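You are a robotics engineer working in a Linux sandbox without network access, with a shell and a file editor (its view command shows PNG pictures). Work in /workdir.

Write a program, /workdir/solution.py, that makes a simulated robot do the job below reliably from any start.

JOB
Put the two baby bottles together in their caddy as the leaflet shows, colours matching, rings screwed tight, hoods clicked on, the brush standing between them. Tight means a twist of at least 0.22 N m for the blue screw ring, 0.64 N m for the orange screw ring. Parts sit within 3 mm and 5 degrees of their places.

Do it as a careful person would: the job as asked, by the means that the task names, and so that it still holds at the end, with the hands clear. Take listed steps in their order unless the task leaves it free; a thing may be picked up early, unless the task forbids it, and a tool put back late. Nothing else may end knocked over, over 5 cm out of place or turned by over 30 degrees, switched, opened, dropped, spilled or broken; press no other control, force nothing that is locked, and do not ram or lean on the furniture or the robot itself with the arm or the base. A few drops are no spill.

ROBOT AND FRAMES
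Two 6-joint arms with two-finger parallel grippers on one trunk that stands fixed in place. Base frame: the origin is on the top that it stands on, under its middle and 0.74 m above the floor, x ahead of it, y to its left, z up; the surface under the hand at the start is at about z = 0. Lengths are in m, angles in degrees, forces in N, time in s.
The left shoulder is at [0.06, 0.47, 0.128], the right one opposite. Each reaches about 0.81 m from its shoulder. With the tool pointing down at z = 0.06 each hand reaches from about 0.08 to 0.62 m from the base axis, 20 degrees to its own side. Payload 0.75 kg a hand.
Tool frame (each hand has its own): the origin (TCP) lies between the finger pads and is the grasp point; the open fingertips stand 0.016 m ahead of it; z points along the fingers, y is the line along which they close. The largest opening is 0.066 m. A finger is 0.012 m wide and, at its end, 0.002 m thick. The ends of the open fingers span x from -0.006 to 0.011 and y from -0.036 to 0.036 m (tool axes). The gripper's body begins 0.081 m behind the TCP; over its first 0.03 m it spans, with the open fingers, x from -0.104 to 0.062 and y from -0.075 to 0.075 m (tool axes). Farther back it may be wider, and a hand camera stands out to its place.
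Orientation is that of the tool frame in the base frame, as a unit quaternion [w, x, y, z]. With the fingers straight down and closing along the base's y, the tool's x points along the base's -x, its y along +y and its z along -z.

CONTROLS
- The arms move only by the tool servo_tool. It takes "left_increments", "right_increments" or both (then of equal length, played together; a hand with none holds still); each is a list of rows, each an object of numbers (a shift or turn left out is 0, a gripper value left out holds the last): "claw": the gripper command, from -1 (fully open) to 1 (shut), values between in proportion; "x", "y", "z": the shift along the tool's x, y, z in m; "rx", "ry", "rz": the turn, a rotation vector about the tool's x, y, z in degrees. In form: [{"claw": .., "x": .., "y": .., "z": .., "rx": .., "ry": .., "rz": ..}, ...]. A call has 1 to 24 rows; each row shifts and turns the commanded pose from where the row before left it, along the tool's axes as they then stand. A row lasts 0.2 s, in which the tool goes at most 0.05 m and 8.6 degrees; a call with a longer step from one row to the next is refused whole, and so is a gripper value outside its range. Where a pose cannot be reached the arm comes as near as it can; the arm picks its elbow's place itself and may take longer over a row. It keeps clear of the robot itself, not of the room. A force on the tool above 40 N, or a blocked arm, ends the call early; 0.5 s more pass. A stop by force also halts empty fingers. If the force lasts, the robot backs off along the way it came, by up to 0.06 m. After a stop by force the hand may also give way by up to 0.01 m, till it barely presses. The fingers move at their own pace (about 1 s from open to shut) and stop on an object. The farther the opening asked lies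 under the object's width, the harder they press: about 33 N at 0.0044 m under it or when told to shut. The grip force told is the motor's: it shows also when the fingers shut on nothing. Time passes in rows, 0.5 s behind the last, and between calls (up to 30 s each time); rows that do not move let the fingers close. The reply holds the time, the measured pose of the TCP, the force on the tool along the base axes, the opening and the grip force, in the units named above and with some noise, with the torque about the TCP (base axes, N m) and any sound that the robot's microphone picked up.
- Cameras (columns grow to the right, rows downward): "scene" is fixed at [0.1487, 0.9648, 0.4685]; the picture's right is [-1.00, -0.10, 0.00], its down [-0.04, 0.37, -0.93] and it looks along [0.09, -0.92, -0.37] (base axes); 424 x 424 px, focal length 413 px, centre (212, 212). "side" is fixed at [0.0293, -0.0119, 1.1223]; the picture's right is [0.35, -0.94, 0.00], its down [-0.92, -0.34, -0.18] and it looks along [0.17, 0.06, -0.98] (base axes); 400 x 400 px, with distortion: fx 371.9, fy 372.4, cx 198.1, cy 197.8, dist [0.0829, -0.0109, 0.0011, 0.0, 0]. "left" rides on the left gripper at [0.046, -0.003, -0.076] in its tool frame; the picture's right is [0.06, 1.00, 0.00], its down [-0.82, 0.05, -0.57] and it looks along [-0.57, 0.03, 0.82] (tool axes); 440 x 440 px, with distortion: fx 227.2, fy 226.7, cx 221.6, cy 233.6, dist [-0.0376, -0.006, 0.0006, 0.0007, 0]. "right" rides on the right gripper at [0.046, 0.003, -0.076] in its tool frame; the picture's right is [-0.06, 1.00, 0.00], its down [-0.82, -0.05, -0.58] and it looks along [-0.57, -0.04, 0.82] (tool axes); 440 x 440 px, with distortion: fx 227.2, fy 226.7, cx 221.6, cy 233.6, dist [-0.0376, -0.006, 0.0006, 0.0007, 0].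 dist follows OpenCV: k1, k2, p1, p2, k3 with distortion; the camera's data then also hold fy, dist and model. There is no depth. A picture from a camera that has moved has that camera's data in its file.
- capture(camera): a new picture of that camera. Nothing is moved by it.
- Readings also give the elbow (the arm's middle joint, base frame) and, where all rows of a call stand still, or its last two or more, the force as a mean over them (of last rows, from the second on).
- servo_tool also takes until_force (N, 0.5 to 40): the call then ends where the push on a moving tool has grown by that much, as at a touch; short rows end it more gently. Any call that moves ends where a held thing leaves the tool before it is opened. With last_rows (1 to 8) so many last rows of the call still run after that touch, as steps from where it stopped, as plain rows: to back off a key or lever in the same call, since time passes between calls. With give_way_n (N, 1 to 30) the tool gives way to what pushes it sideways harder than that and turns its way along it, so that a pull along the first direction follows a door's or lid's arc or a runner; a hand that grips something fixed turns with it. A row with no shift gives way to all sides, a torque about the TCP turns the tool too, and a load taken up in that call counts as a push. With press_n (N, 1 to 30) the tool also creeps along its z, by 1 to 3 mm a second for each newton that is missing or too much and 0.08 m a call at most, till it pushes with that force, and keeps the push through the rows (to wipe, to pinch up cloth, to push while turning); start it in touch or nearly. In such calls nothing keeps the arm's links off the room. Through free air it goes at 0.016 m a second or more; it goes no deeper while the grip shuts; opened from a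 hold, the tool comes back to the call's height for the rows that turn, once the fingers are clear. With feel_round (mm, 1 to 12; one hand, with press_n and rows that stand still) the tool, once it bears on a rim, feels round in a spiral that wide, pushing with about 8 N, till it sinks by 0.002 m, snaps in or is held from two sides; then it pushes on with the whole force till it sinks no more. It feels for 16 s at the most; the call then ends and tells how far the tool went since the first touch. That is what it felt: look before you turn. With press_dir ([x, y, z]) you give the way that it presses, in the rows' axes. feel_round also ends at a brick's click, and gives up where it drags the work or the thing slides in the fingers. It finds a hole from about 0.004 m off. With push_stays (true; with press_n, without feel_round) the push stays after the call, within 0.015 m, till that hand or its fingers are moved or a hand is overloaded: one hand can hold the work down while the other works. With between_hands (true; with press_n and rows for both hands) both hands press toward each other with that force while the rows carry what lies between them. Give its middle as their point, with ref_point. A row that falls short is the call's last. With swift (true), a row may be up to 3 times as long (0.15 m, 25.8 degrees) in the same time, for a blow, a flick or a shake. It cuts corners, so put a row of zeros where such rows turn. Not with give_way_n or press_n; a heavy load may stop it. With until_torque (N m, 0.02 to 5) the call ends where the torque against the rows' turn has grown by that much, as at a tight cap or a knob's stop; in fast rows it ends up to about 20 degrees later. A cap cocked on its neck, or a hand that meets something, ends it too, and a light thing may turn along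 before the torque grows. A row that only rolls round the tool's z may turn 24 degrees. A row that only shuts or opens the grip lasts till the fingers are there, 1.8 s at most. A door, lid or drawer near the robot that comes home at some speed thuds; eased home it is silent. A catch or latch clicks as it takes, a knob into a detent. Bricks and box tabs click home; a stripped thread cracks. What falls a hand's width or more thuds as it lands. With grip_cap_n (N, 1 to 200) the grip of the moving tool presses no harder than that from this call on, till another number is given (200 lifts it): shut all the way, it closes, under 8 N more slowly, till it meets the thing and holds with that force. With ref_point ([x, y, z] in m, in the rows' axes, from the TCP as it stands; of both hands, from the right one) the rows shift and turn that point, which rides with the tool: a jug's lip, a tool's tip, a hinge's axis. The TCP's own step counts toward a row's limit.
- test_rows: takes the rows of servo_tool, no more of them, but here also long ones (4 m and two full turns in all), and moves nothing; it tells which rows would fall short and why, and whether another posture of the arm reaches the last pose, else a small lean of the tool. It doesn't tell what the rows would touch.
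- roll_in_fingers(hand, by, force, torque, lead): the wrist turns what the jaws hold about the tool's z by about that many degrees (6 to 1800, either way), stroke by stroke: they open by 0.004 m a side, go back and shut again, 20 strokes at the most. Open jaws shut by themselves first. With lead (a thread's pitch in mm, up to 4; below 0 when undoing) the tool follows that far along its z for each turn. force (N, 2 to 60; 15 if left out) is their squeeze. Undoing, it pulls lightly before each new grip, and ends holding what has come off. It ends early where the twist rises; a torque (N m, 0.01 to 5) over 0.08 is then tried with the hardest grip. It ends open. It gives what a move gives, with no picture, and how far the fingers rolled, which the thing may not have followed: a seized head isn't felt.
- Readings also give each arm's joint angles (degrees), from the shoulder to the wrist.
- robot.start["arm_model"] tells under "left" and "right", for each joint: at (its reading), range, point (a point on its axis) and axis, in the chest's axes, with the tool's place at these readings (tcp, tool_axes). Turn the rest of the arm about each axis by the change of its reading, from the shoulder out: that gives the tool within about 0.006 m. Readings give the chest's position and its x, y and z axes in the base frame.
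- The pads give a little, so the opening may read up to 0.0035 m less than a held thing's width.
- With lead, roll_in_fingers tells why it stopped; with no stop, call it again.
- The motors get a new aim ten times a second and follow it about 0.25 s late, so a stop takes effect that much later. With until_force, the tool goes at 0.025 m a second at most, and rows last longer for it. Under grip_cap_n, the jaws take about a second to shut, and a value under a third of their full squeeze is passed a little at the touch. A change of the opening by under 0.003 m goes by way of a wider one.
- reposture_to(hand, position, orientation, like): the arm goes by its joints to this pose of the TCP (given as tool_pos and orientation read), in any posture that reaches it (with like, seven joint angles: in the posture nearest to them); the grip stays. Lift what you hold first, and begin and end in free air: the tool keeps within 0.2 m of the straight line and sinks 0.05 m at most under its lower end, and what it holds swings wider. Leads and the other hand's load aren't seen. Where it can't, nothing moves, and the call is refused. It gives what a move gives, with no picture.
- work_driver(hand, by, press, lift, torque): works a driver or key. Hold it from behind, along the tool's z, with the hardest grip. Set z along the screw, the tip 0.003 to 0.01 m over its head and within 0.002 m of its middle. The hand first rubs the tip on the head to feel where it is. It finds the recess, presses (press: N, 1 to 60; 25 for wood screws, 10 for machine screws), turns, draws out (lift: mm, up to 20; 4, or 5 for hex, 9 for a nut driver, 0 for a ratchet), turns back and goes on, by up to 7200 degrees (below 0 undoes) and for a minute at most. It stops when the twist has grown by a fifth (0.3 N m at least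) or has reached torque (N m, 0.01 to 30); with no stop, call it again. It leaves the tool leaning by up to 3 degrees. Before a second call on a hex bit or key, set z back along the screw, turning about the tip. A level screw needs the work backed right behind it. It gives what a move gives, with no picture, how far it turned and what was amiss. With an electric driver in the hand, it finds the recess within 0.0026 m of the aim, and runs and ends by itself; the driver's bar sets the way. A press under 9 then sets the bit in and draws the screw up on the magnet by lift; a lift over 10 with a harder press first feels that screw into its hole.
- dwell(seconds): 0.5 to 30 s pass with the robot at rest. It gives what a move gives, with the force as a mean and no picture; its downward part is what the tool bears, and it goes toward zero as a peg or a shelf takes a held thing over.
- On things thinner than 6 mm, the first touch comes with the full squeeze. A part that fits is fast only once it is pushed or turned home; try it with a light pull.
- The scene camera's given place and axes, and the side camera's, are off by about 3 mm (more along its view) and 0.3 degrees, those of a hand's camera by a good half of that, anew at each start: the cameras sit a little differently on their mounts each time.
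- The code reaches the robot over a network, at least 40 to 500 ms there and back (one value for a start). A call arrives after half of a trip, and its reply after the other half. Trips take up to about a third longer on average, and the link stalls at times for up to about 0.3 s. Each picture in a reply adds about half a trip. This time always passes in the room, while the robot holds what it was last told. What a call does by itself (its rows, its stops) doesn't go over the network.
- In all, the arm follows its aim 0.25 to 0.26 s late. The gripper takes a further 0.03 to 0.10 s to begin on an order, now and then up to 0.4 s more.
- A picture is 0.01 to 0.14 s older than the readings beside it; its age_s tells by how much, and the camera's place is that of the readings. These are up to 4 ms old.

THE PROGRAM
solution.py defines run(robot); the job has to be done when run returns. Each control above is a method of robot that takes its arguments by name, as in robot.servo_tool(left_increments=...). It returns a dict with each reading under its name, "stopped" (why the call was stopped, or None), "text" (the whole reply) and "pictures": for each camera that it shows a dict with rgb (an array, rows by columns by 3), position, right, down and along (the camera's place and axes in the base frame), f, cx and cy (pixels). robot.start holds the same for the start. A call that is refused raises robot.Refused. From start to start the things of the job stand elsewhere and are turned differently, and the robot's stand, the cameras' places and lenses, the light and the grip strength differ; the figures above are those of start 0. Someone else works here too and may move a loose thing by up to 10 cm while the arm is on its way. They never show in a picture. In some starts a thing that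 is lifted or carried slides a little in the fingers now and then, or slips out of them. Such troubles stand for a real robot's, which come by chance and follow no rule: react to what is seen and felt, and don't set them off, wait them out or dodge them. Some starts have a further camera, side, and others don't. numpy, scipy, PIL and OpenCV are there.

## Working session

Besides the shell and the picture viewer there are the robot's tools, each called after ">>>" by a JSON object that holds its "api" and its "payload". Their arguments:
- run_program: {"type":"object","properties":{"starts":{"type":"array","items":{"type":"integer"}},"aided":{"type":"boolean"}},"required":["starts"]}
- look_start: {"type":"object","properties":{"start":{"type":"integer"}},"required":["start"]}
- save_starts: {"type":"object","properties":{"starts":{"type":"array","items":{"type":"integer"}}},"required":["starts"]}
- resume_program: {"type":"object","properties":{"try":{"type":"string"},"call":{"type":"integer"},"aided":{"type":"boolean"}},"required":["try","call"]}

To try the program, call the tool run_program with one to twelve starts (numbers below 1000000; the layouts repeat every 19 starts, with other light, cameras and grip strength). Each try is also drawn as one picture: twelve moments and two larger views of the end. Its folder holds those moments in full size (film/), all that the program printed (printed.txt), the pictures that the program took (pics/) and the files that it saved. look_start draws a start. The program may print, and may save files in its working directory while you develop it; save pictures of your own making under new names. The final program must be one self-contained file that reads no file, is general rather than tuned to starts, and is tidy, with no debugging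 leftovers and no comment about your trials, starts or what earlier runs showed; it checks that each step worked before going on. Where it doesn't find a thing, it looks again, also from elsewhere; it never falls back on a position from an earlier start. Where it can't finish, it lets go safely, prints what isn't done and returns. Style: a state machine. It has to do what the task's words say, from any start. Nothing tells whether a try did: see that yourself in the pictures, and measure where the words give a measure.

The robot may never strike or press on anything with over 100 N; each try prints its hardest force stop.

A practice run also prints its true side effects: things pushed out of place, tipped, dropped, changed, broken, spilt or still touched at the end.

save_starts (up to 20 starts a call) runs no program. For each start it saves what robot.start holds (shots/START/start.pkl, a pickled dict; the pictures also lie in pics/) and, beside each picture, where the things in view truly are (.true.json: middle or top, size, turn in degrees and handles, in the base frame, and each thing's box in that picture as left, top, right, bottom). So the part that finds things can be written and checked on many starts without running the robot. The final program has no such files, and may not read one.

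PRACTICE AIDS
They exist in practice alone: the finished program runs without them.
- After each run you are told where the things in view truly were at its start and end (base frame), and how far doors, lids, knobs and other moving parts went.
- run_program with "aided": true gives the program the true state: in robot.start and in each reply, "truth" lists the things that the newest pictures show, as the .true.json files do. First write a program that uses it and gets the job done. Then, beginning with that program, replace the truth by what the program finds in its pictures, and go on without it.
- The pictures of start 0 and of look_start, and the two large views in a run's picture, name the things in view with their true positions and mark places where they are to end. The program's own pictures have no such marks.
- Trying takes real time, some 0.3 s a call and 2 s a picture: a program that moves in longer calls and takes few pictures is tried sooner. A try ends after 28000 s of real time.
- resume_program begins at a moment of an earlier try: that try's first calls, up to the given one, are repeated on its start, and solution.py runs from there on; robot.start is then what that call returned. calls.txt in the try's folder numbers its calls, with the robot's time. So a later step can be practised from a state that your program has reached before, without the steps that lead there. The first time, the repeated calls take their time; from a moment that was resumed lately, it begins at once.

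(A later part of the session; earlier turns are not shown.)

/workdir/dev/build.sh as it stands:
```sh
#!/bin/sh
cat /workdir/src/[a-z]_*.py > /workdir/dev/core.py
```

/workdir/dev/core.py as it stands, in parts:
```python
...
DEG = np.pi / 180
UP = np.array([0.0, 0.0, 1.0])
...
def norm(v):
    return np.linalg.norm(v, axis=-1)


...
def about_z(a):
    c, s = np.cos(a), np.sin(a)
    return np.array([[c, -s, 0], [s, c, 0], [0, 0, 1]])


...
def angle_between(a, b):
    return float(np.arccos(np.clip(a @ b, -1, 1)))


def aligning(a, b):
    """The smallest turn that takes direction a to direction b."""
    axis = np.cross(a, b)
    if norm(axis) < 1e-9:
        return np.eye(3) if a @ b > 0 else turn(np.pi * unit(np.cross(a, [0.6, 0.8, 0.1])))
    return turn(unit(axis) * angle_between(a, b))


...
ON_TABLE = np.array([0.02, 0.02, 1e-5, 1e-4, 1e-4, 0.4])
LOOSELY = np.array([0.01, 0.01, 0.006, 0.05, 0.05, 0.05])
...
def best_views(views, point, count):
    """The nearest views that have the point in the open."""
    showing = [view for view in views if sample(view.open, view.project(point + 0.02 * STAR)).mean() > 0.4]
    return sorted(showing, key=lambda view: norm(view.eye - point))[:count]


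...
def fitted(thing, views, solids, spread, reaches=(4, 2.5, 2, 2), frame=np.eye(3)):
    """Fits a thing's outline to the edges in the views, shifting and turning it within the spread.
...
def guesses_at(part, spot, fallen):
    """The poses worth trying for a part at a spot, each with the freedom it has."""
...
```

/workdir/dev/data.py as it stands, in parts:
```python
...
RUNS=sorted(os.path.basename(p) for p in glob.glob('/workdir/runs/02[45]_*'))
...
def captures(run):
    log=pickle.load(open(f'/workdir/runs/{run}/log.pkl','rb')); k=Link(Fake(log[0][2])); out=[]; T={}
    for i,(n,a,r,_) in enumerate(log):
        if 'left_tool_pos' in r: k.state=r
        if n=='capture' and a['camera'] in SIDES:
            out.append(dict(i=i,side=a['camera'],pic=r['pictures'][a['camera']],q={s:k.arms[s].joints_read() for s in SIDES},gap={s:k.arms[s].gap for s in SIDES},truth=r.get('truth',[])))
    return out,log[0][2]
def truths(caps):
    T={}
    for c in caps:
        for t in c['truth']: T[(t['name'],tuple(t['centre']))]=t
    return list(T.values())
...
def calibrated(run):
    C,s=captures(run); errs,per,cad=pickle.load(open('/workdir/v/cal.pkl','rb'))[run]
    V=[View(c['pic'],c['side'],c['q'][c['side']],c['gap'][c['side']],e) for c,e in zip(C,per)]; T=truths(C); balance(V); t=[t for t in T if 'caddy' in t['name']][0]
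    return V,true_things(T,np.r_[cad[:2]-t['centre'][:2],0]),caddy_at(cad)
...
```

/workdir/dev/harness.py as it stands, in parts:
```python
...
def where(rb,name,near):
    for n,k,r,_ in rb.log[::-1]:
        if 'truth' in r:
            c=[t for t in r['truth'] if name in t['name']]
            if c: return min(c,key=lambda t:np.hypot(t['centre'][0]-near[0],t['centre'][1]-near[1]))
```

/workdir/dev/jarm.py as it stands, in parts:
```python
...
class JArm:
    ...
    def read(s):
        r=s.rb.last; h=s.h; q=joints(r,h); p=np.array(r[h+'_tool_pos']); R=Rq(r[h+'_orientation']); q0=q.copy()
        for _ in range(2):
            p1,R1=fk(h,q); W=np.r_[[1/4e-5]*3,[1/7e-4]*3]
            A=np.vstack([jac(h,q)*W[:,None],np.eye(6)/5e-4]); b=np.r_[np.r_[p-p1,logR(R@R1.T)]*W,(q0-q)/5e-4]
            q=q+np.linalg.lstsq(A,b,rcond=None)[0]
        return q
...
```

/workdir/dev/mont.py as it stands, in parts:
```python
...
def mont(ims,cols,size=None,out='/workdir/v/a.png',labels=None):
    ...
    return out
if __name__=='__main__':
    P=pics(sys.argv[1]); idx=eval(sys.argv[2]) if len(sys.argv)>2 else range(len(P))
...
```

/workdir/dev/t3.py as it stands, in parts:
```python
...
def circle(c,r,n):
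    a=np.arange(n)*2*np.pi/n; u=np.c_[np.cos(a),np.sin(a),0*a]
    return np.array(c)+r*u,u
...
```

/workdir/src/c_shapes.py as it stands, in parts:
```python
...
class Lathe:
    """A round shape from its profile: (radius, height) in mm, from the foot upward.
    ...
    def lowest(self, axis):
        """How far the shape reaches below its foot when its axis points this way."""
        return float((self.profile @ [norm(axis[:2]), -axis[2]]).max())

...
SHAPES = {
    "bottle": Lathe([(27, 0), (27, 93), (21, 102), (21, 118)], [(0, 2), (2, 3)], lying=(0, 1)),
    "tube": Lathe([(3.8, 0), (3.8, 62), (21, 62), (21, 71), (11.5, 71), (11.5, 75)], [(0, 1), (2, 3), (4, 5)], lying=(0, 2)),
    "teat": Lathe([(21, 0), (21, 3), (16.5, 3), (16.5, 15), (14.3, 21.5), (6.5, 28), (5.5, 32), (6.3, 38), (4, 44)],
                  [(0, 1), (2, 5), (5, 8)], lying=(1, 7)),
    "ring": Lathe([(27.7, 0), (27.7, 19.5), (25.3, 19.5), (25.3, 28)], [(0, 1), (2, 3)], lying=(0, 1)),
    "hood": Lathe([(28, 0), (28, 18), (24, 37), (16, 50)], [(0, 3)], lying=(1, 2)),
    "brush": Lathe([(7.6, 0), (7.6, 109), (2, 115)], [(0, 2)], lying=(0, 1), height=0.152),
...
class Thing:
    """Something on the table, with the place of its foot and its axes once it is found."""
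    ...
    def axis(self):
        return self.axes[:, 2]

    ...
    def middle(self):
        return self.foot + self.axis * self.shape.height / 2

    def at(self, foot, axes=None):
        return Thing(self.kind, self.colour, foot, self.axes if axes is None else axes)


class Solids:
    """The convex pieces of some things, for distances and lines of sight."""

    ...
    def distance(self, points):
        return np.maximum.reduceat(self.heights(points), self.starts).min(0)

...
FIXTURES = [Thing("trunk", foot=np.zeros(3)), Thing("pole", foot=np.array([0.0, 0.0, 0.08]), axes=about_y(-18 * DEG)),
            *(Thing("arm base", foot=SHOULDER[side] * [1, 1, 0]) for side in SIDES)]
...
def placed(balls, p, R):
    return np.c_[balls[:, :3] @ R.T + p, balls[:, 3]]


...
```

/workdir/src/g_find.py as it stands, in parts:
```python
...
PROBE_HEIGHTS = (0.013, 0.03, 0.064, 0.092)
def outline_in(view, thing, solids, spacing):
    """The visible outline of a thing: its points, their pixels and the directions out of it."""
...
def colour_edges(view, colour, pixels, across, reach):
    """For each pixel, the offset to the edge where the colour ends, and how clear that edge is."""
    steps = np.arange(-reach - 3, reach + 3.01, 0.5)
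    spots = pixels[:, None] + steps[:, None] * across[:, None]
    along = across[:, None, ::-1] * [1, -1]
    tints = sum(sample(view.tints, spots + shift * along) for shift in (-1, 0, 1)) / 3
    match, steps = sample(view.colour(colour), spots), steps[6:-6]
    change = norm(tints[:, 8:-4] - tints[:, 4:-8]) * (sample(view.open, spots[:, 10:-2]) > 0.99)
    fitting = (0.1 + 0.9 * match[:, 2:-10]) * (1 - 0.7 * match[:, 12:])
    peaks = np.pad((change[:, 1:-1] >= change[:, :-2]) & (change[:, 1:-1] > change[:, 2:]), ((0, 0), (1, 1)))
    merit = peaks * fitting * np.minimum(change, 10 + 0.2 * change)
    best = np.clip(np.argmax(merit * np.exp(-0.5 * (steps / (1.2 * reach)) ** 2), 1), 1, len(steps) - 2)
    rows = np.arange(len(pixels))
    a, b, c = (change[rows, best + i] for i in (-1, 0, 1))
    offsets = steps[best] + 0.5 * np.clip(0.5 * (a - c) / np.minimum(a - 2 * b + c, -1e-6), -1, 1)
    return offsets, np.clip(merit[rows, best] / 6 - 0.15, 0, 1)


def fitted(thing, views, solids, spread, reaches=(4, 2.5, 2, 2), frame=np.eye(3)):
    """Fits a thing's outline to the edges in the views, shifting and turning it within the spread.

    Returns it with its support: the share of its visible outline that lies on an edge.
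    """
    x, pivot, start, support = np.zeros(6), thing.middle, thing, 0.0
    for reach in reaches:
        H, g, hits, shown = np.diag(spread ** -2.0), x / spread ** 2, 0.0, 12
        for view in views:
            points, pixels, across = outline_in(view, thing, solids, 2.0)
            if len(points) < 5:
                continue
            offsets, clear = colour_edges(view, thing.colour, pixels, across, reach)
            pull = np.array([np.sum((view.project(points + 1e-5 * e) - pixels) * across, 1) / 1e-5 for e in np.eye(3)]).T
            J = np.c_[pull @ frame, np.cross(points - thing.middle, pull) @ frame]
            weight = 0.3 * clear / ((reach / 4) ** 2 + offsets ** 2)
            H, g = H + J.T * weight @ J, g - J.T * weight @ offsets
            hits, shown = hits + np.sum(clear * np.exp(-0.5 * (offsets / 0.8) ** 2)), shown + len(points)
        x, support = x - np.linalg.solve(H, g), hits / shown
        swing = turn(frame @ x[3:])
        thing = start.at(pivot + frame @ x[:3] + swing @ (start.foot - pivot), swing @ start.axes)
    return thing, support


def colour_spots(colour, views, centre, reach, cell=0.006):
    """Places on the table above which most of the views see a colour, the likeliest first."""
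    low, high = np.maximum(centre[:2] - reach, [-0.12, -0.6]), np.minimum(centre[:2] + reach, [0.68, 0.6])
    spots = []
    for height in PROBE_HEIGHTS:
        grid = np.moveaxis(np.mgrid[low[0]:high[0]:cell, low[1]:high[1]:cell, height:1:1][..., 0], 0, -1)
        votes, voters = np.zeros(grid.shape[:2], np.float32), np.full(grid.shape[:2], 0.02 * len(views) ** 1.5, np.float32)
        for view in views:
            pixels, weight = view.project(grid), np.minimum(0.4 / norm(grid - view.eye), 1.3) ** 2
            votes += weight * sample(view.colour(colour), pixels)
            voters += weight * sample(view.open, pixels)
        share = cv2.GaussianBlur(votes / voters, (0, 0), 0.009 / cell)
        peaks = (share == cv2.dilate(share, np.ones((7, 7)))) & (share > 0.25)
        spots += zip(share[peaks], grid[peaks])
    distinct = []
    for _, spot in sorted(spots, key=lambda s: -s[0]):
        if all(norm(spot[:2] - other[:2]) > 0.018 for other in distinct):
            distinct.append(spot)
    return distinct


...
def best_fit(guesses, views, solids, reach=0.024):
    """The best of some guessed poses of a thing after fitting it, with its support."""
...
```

View /workdir/v/a.png

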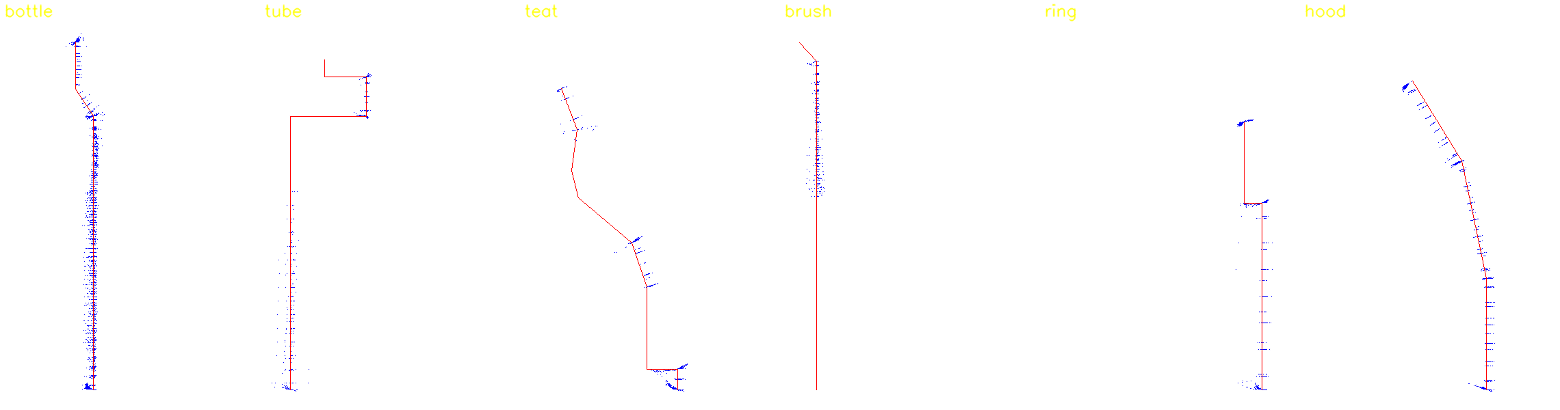

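```bash
cd /workdir; python3 - <<'E'
s=open('src/c_shapes.py').read()
s=s.replace('Lathe([(27, 0), (27, 93), (21, 102), (21, 118)], [(0, 2), (2, 3)], lying=(0, 1))','Lathe([(24.6, 0), (27.1, 4), (27.1, 93), (21.6, 102), (21.6, 118)], [(0, 3), (3, 4)], lying=(1, 2))')
s=s.replace('(16.5, 3), (16.5, 15), (14.3, 21.5), (6.5, 28)','(16.8, 3), (16.8, 15), (14.8, 21.5), (6.5, 28)')
s=s.replace('[(28, 0), (28, 18), (24, 37), (16, 50)]','[(28, 0), (28, 18), (23.7, 37), (14.2, 50)]')
open('src/c_shapes.py','w').write(s)
s=open('src/g_find.py').read()
s=s.replace("    return offsets, np.clip(merit[rows, best] / 6 - 0.15, 0, 1)","    return offsets, np.clip(merit[rows, best] / 6 - 0.15, 0, 1), np.minimum(1.6 * fitting[rows, best], 1)")
s=s.replace('''"""For each pixel, the offset to the edge where the colour ends, and how clear that edge is."""''','''"""For each pixel: the offset to the colour's edge, how clear it is, and how well its sides match."""''')
s=s.replace("offsets, clear = colour_edges","offsets, clear, matching = colour_edges").replace("np.sum(clear * np.exp(-0.5 * (offsets / 0.8) ** 2))","np.sum(clear * matching * np.exp(-0.5 * (offsets / 0.7) ** 2))")
s=s.replace('''def colour_spots(colour, views, centre, reach, cell=0.006):''','''def colour_spots(colour, views, centre, reach, solids=None, heights=PROBE_HEIGHTS, cell=0.006):''').replace("for height in PROBE_HEIGHTS:","for height in heights:")
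s=s.replace("[-0.12, -0.6]), np.minimum(centre[:2] + reach, [0.68, 0.6])","[-0.1, -0.6]), np.minimum(centre[:2] + reach, [0.7, 0.6])")
s=s.replace('''        share = cv2.GaussianBlur(votes / voters, (0, 0), 0.009 / cell)
        peaks = (share == cv2.dilate(share, np.ones((7, 7)))) & (share > 0.25)
''','''        share = cv2.GaussianBlur(votes / voters, (0, 0), 0.009 / cell) - cv2.GaussianBlur(votes / voters, (0, 0), 0.045 / cell)
        peaks = (share == cv2.dilate(share, np.ones((7, 7)))) & (share > 0.12)
''')
s=s.replace('''        if all(norm(spot[:2] - other[:2]) > 0.018 for other in distinct):
''','''        if all(norm(spot[:2] - other[:2]) > 0.018 for other in distinct) and (solids is None or solids.distance(spot[None])[0] > 0):
''')
open('src/g_find.py','w').write(s)
E
sh dev/build.sh; cd dev; export OMP_NUM_THREADS=1 OPENBLAS_NUM_THREADS=1; cat > t20.py <<'E'
from data import *
# where the leaflet's printed discs are, in its own frame
from mont import mont
ims=[]
for run in RUNS[::2]:
    V,TT,cad=calibrated(run); L=[t for t in TT if t.kind=='leaflet'][0]; C,_=captures(run); o=[]
    for col in('blue','orange'):
        best=(None,0)
        for s in colour_spots(col,V,L.foot,.2,heights=(.03,.05))[:6]:
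            g=[(Thing('print',col,s,aligning(UP,L.axes@[0,-np.sin(60*DEG),np.cos(60*DEG)])),np.array([.02,.02,.02,.2,.2,.2]))]
            best=max(best,best_fit(g,V,Solids(FIXTURES+[t for t in TT if t is not L])),key=lambda f:f[1])
        if best[0]: o.append('%.2f %s %s'%(best[1],(L.axes.T@(best[0].foot-L.foot)*1000).round(),L.axes.T@best[0].axis))
    print(run,[t['size'] for t in truths(C) if t['name']=='leaflet'][0],*o)
    if len(ims)<4:
      for v in (V[8],V[11]):
        im=v.rgb.astype(np.uint8)
        for t in(L,[t for t in TT if t.kind=='stand'][0])+tuple(FIXTURES):
          for p in outline_in(v,t,Solids([cad]),2)[1]: cv2.circle(im,tuple(map(int,p)),0,(255,0,0),-1)
        if best[0]:
          for p in outline_in(v,best[0],Solids([cad]),2)[1]: cv2.circle(im,tuple(map(int,p)),0,(0,255,0),-1)
        ims.append(im[::-1,::-1])
mont(ims,4,400)
E
python3 t20.py
```

```text
024_start6 [0.42, 0.193, 0.265] 0.79 [ 45. -73.  44.] [-0.01 -0.86  0.5 ] 0.87 [157. -74.  44.] [-0.01 -0.86  0.51]
025_start38 [0.42, 0.193, 0.265] 0.90 [ 45. -73.  44.] [ 0.   -0.87  0.49] 0.89 [157. -72.  44.] [ 0.02 -0.87  0.49]
025_start40 [0.42, 0.193, 0.265] 0.90 [ 46. -73.  43.] [ 0.   -0.87  0.5 ] 0.88 [157. -74.  43.] [ 0.02 -0.86  0.51]
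025_start46 [0.42, 0.193, 0.265] 0.89 [ 44. -73.  44.] [ 0.02 -0.86  0.5 ] 0.85 [155. -72.  45.] [ 0.01 -0.86  0.51]
025_start50 [0.42, 0.193, 0.265] 0.86 [ 43. -72.  44.] [-0.01 -0.87  0.49] 0.86 [154. -72.  44.] [ 0.01 -0.86  0.51]
025_start54 [0.42, 0.193, 0.265] 0.45 [ 44. -72.  45.] [-0.01 -0.89  0.45] 0.70 [156. -73.  45.] [ 0.   -0.86  0.51]
```

View /workdir/v/a.png

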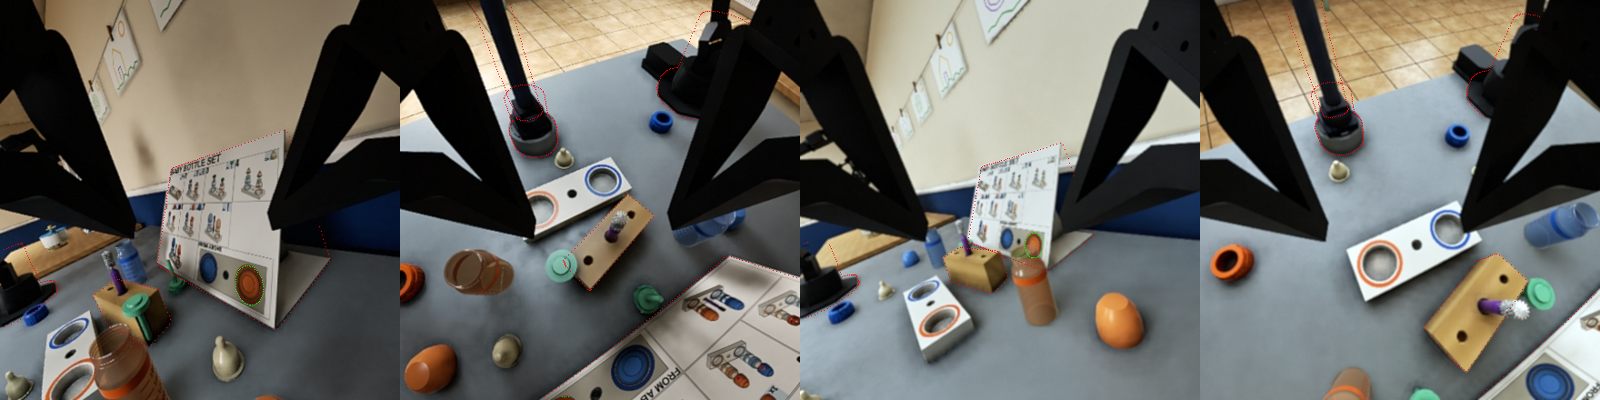

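```bash
cd /workdir; cat > src/h_scene.py <<'E'


PART_COLOURS = {"bottle": ("blue", "orange"), "tube": ("green", "green"), "teat": ("cream", "cream"),
                "ring": ("blue", "orange"), "hood": ("blue", "orange"), "brush": ("purple",)}
PRINTS = {"blue": np.array([0.045, -0.073, 0.044]), "orange": np.array([0.156, -0.073, 0.044])}
PRINT_FACING = np.array([0, -np.sin(60 * DEG), np.cos(60 * DEG)])
TABLE_MIDDLE = np.array([0.25, 0.0, 0.0])
FOUND, CERTAIN = 0.33, 0.62


class Scene:
    """What is known to stand where. A part in doubt keeps its last place as an obstacle."""

    def __init__(self, caddy):
        self.caddy, self.stand, self.leaflet = caddy, None, None
        self.parts = [Thing(kind, colour) for kind, colours in PART_COLOURS.items() for colour in colours]
        self.loose, self.doubted = list(self.parts), list(self.parts)
        self.seated = []

    def things(self, *without):
        known = [self.caddy, self.stand, self.leaflet, *self.loose, *self.seated]
        return [t for t in known if t is not None and t.foot is not None and t not in without]

    def solids(self, *without):
        return Solids(FIXTURES + self.things(*without))

    def find_stand(self, views):
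        stand, solids = Thing("stand", "wood"), self.solids(self.stand)
        fits = [best_fit([(stand.at(spot * [1, 1, 0], about_z(a)), ON_TABLE) for a in np.arange(0, 180, 12) * DEG], views, solids, 0.03)
                for spot in colour_spots("wood", views, TABLE_MIDDLE, 0.6, solids, (0.04,))[:4]]
        stand, support = max(fits, key=lambda fit: fit[1], default=(None, 0))
        self.stand = stand if support > FOUND else self.stand

    def find_leaflet(self, views):
        """Places the leaflet by the two large discs that are printed on it."""
        solids, discs = self.solids(self.leaflet), []
        spread = np.array([0.02, 0.02, 0.003, 0.02, 0.02, 0.3])
        for colour, place in PRINTS.items():
            fits = [best_fit([(Thing("print", colour, spot, aligning(UP, about_z(a) @ PRINT_FACING)), spread)
                              for a in np.arange(-120, -59, 15) * DEG], views, solids)
                    for spot in colour_spots(colour, views, TABLE_MIDDLE + [0.4, 0, 0], 0.35, solids, (place[2],))[:4]]
            discs.append([fit for fit in fits if fit[1] > 0.2])
        spacing = norm(PRINTS["orange"] - PRINTS["blue"])
        pairs = [(a + b, one.foot, other.foot) for one, a in discs[0] for other, b in discs[1]
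                 if abs(norm(one.foot - other.foot) - spacing) < 0.006]
        if pairs:
            _, blue, orange = max(pairs, key=lambda pair: pair[0])
            axes = about_z(np.arctan2(*(orange - blue)[1::-1]))
            self.leaflet = Thing("leaflet", foot=(blue - axes @ PRINTS["blue"]) * [1, 1, 0], axes=axes)

    def freedom(self, part):
        """A part that rests on the table can only slide and spin."""
        if part.kind == "brush" and part.axis[2] > 0.9:
            return np.array([0.02, 0.02, 0.0005, 0.03, 0.03, 0.03])
        return ON_TABLE if abs(part.foot[2] - part.shape.lowest(part.axis)) < 1e-4 else LOOSELY

    def confirm(self, part, views):
        """Fits a part again where it was; returns whether it is still there."""
        pose, support = best_fit([(part, self.freedom(part))], views, self.solids(part), 0.012)
        if support > FOUND + 0.1:
            part.move_to(pose)
        self.doubted = [p for p in self.doubted if p is not part] + [part] * (support <= FOUND + 0.1)
        return part not in self.doubted

    def search(self, views, centre=TABLE_MIDDLE, reach=0.6):
        """Looks for the parts in doubt, standing or fallen, near a point."""
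        for colour in dict.fromkeys(part.colour for part in self.doubted):
            wanted = [part for part in self.doubted if part.colour == colour]
            kinds = {part.kind: part for part in wanted}
            fits = []
            for spot in colour_spots(colour, views, centre, reach, self.solids(*wanted, self.stand if colour == "purple" else None))[:9]:
                if self.solids(*wanted).distance(spot[None])[0] < -0.003 or any(
                        support > CERTAIN and norm(pose.middle[:2] - spot[:2]) < 0.035 for pose, support in fits):
                    continue
                for fallen in (False, True):
                    tried = [best_fit(guesses_at(part, spot, fallen), views, self.solids(*wanted)) for part in kinds.values()]
                    fits += [fit for fit in tried if fit[1] > FOUND]
                    if max(support for _, support in tried) > CERTAIN:
                        break
                if sum(support > CERTAIN for _, support in fits) >= len(wanted) + 2:
                    break
            for pose, support in sorted(fits, key=lambda fit: -fit[1]):
                takers = [part for part in self.doubted if (part.kind, part.colour) == (pose.kind, pose.colour)]
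                if takers and self.has_room(pose):
                    taker = min(takers, key=lambda part: 1.0 if part.foot is None else norm(part.middle - pose.middle))
                    taker.move_to(pose)
                    taker.support = support
                    self.doubted.remove(taker)

    def has_room(self, pose):
        """Whether a part could be there without reaching into something else."""
        balls = placed(pose.shape.balls(), pose.foot, pose.axes)
        holders = [self.stand, self.caddy] if pose.kind == "brush" else []
        return (self.solids(*self.doubted, *holders).distance(balls[:, :3]) - balls[:, 3]).min() > -0.009

    def take_stock(self, views):
        """Finds what is still missing in the views; returns whether everything is known."""
        if self.stand is None:
            self.find_stand(views)
        if self.leaflet is None:
            self.find_leaflet(views)
        self.search(views)
        for part in self.loose:
            if part not in self.doubted:
                part.move_to(fitted(part, best_views(views, part.middle, 8), self.solids(part), self.freedom(part), (2, 2))[0])
        return not self.doubted and self.stand is not None and self.leaflet is not None
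E
python3 - <<'E'
s=open('/workdir/src/c_shapes.py').read()
s=s.replace('''        return Thing(self.kind, self.colour, foot, self.axes if axes is None else axes)
''','''        return Thing(self.kind, self.colour, foot, self.axes if axes is None else axes)

    def move_to(self, pose):
        self.foot, self.axes = pose.foot, pose.axes
''')
open('/workdir/src/c_shapes.py','w').write(s)
E
sh dev/build.sh; cd dev; export OMP_NUM_THREADS=1 OPENBLAS_NUM_THREADS=1; cat > t21.py <<'E'
from data import *
import sys
def report(sc,TT):
    o=[]
    for p in [sc.stand,sc.leaflet]+sc.parts:
        if p is None or p.foot is None: o.append('MISSING %s'%p); continue
        t=min([t for t in TT if t.kind==p.kind and (t.colour==p.colour or p.kind=='leaflet')],key=lambda t:norm(t.centre-p.middle)); e=norm((t.centre-p.middle)[:2])*1000; ti=np.degrees(angle_between(p.axis,UP))
        o.append('%s %.0f/%.0f'%(p.kind[:2],getattr(p,'support',0)*100,e)+(' tilt%.0f/%.0f z%.0f'%(ti,t.tilt,(p.middle[2]-t.centre[2])*1000) if max(ti,t.tilt)>1.5 else '')+('!!' if e>4 else ''))
    return ' '.join(o)
if __name__=='__main__':
  for run in RUNS[int(sys.argv[1])::2]:
    V,TT,cad=calibrated(run); t0=time.time(); sc=Scene(cad); ok=sc.take_stock(V); print(run[4:],ok,'%.0fs'%(time.time()-t0),report(sc,TT))
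E
python3 t21.py 0 > /tmp/a.txt 2>&1 & python3 t21.py 1 > /tmp/b.txt 2>&1; wait; cat /tmp/a.txt /tmp/b.txt
python3 - <<'E'
from data import *
from mont import mont
ims=[]
V,TT,cad=calibrated('025_start46')
for i in(1,9,6,14,4,12):
    v=V[i]; im=(255*(v.rgb/255)**.5).astype(np.uint8)
    for t in FIXTURES:
        for p in outline_in(v,t,Solids([cad]),2)[1]: cv2.circle(im,tuple(map(int,p)),0,(255,0,0),-1)
    ims.append(im[::-1,::-1])
mont(ims,3,500)
E
```

```text
start6 True 75s st 0/0 le 0/1 bo 53/1 bo 77/0 tu 73/1 tilt2/2 z1 tu 72/1 tilt180/180 z-0 te 84/1 te 80/2 ri 76/1 ri 81/1 ho 74/2 ho 70/1 br 51/1
start38 True 74s st 0/7!! le 0/0 bo 58/1 bo 76/0 tu 72/0 tu 68/0 te 85/1 te 83/1 ri 76/1 ri 77/1 ho 84/1 ho 68/1 br 70/0
start40 True 79s st 0/1 le 0/2 bo 58/1 bo 72/1 tu 75/1 tu 75/1 te 84/1 te 83/2 ri 74/1 ri 80/1 ho 83/1 ho 74/2 br 62/1 tilt180/0 z-43
start46 True 51s st 0/27!! le 0/2 bo 61/2 bo 76/2 tu 83/2 tu 74/1 te 85/3 te 78/3 ri 83/2 ri 86/1 ho 90/3 ho 92/1 br 80/1
start50 True 70s st 0/1 le 0/2 bo 61/1 bo 67/2 tu 77/2 tu 72/1 tilt74/75 z-0 te 82/2 te 76/3 ri 80/2 ri 78/2 ho 82/3 ho 80/2 br 71/1
start54 True 68s st 0/0 le 0/1 bo 66/0 bo 79/0 tu 82/0 tu 76/0 tilt3/3 z1 te 81/0 te 78/0 ri 82/1 ri 85/0 ho 85/1 ho 87/0 br 72/1
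start7 True 74s st 0/1 le 0/0 bo 58/1 bo 77/0 tu 81/0 tu 66/0 tilt74/74 z-0 te 75/1 te 68/0 ri 79/1 ri 84/1 ho 69/1 ho 79/0 br 61/1 tilt180/0 z-43
start39 False 69s st 0/13!! le 0/3 bo 65/1 bo 71/1 tu 69/2 MISSING green tube te 66/0 te 55/1 ri 75/1 ri 81/1 ho 78/2 ho 75/2 br 68/1
start41 True 76s st 0/1 le 0/1 bo 68/1 bo 76/1 tu 80/0 tu 72/0 te 73/1 te 52/1 ri 75/1 ri 80/1 ho 81/1 ho 83/1 br 70/1
start48 True 54s st 0/28!! le 0/2 bo 52/1 bo 80/1 tu 72/2 tu 71/1 te 77/1 te 70/0 ri 74/1 ri 82/2 ho 79/1 ho 67/2 br 64/1
start52 True 71s st 0/21!! le 0/0 bo 57/0 bo 78/1 tu 82/0 tu 80/1 tilt2/2 z1 te 88/0 te 87/1 ri 78/1 ri 85/0 ho 86/0 ho 85/1 br 65/0
start56 True 66s st 0/36!! le 0/2 bo 70/1 bo 75/2 tu 83/1 tu 80/1 te 87/0 te 63/2 ri 76/1 ri 78/1 ho 83/0 ho 79/2 br 59/1 tilt180/0 z-43
```

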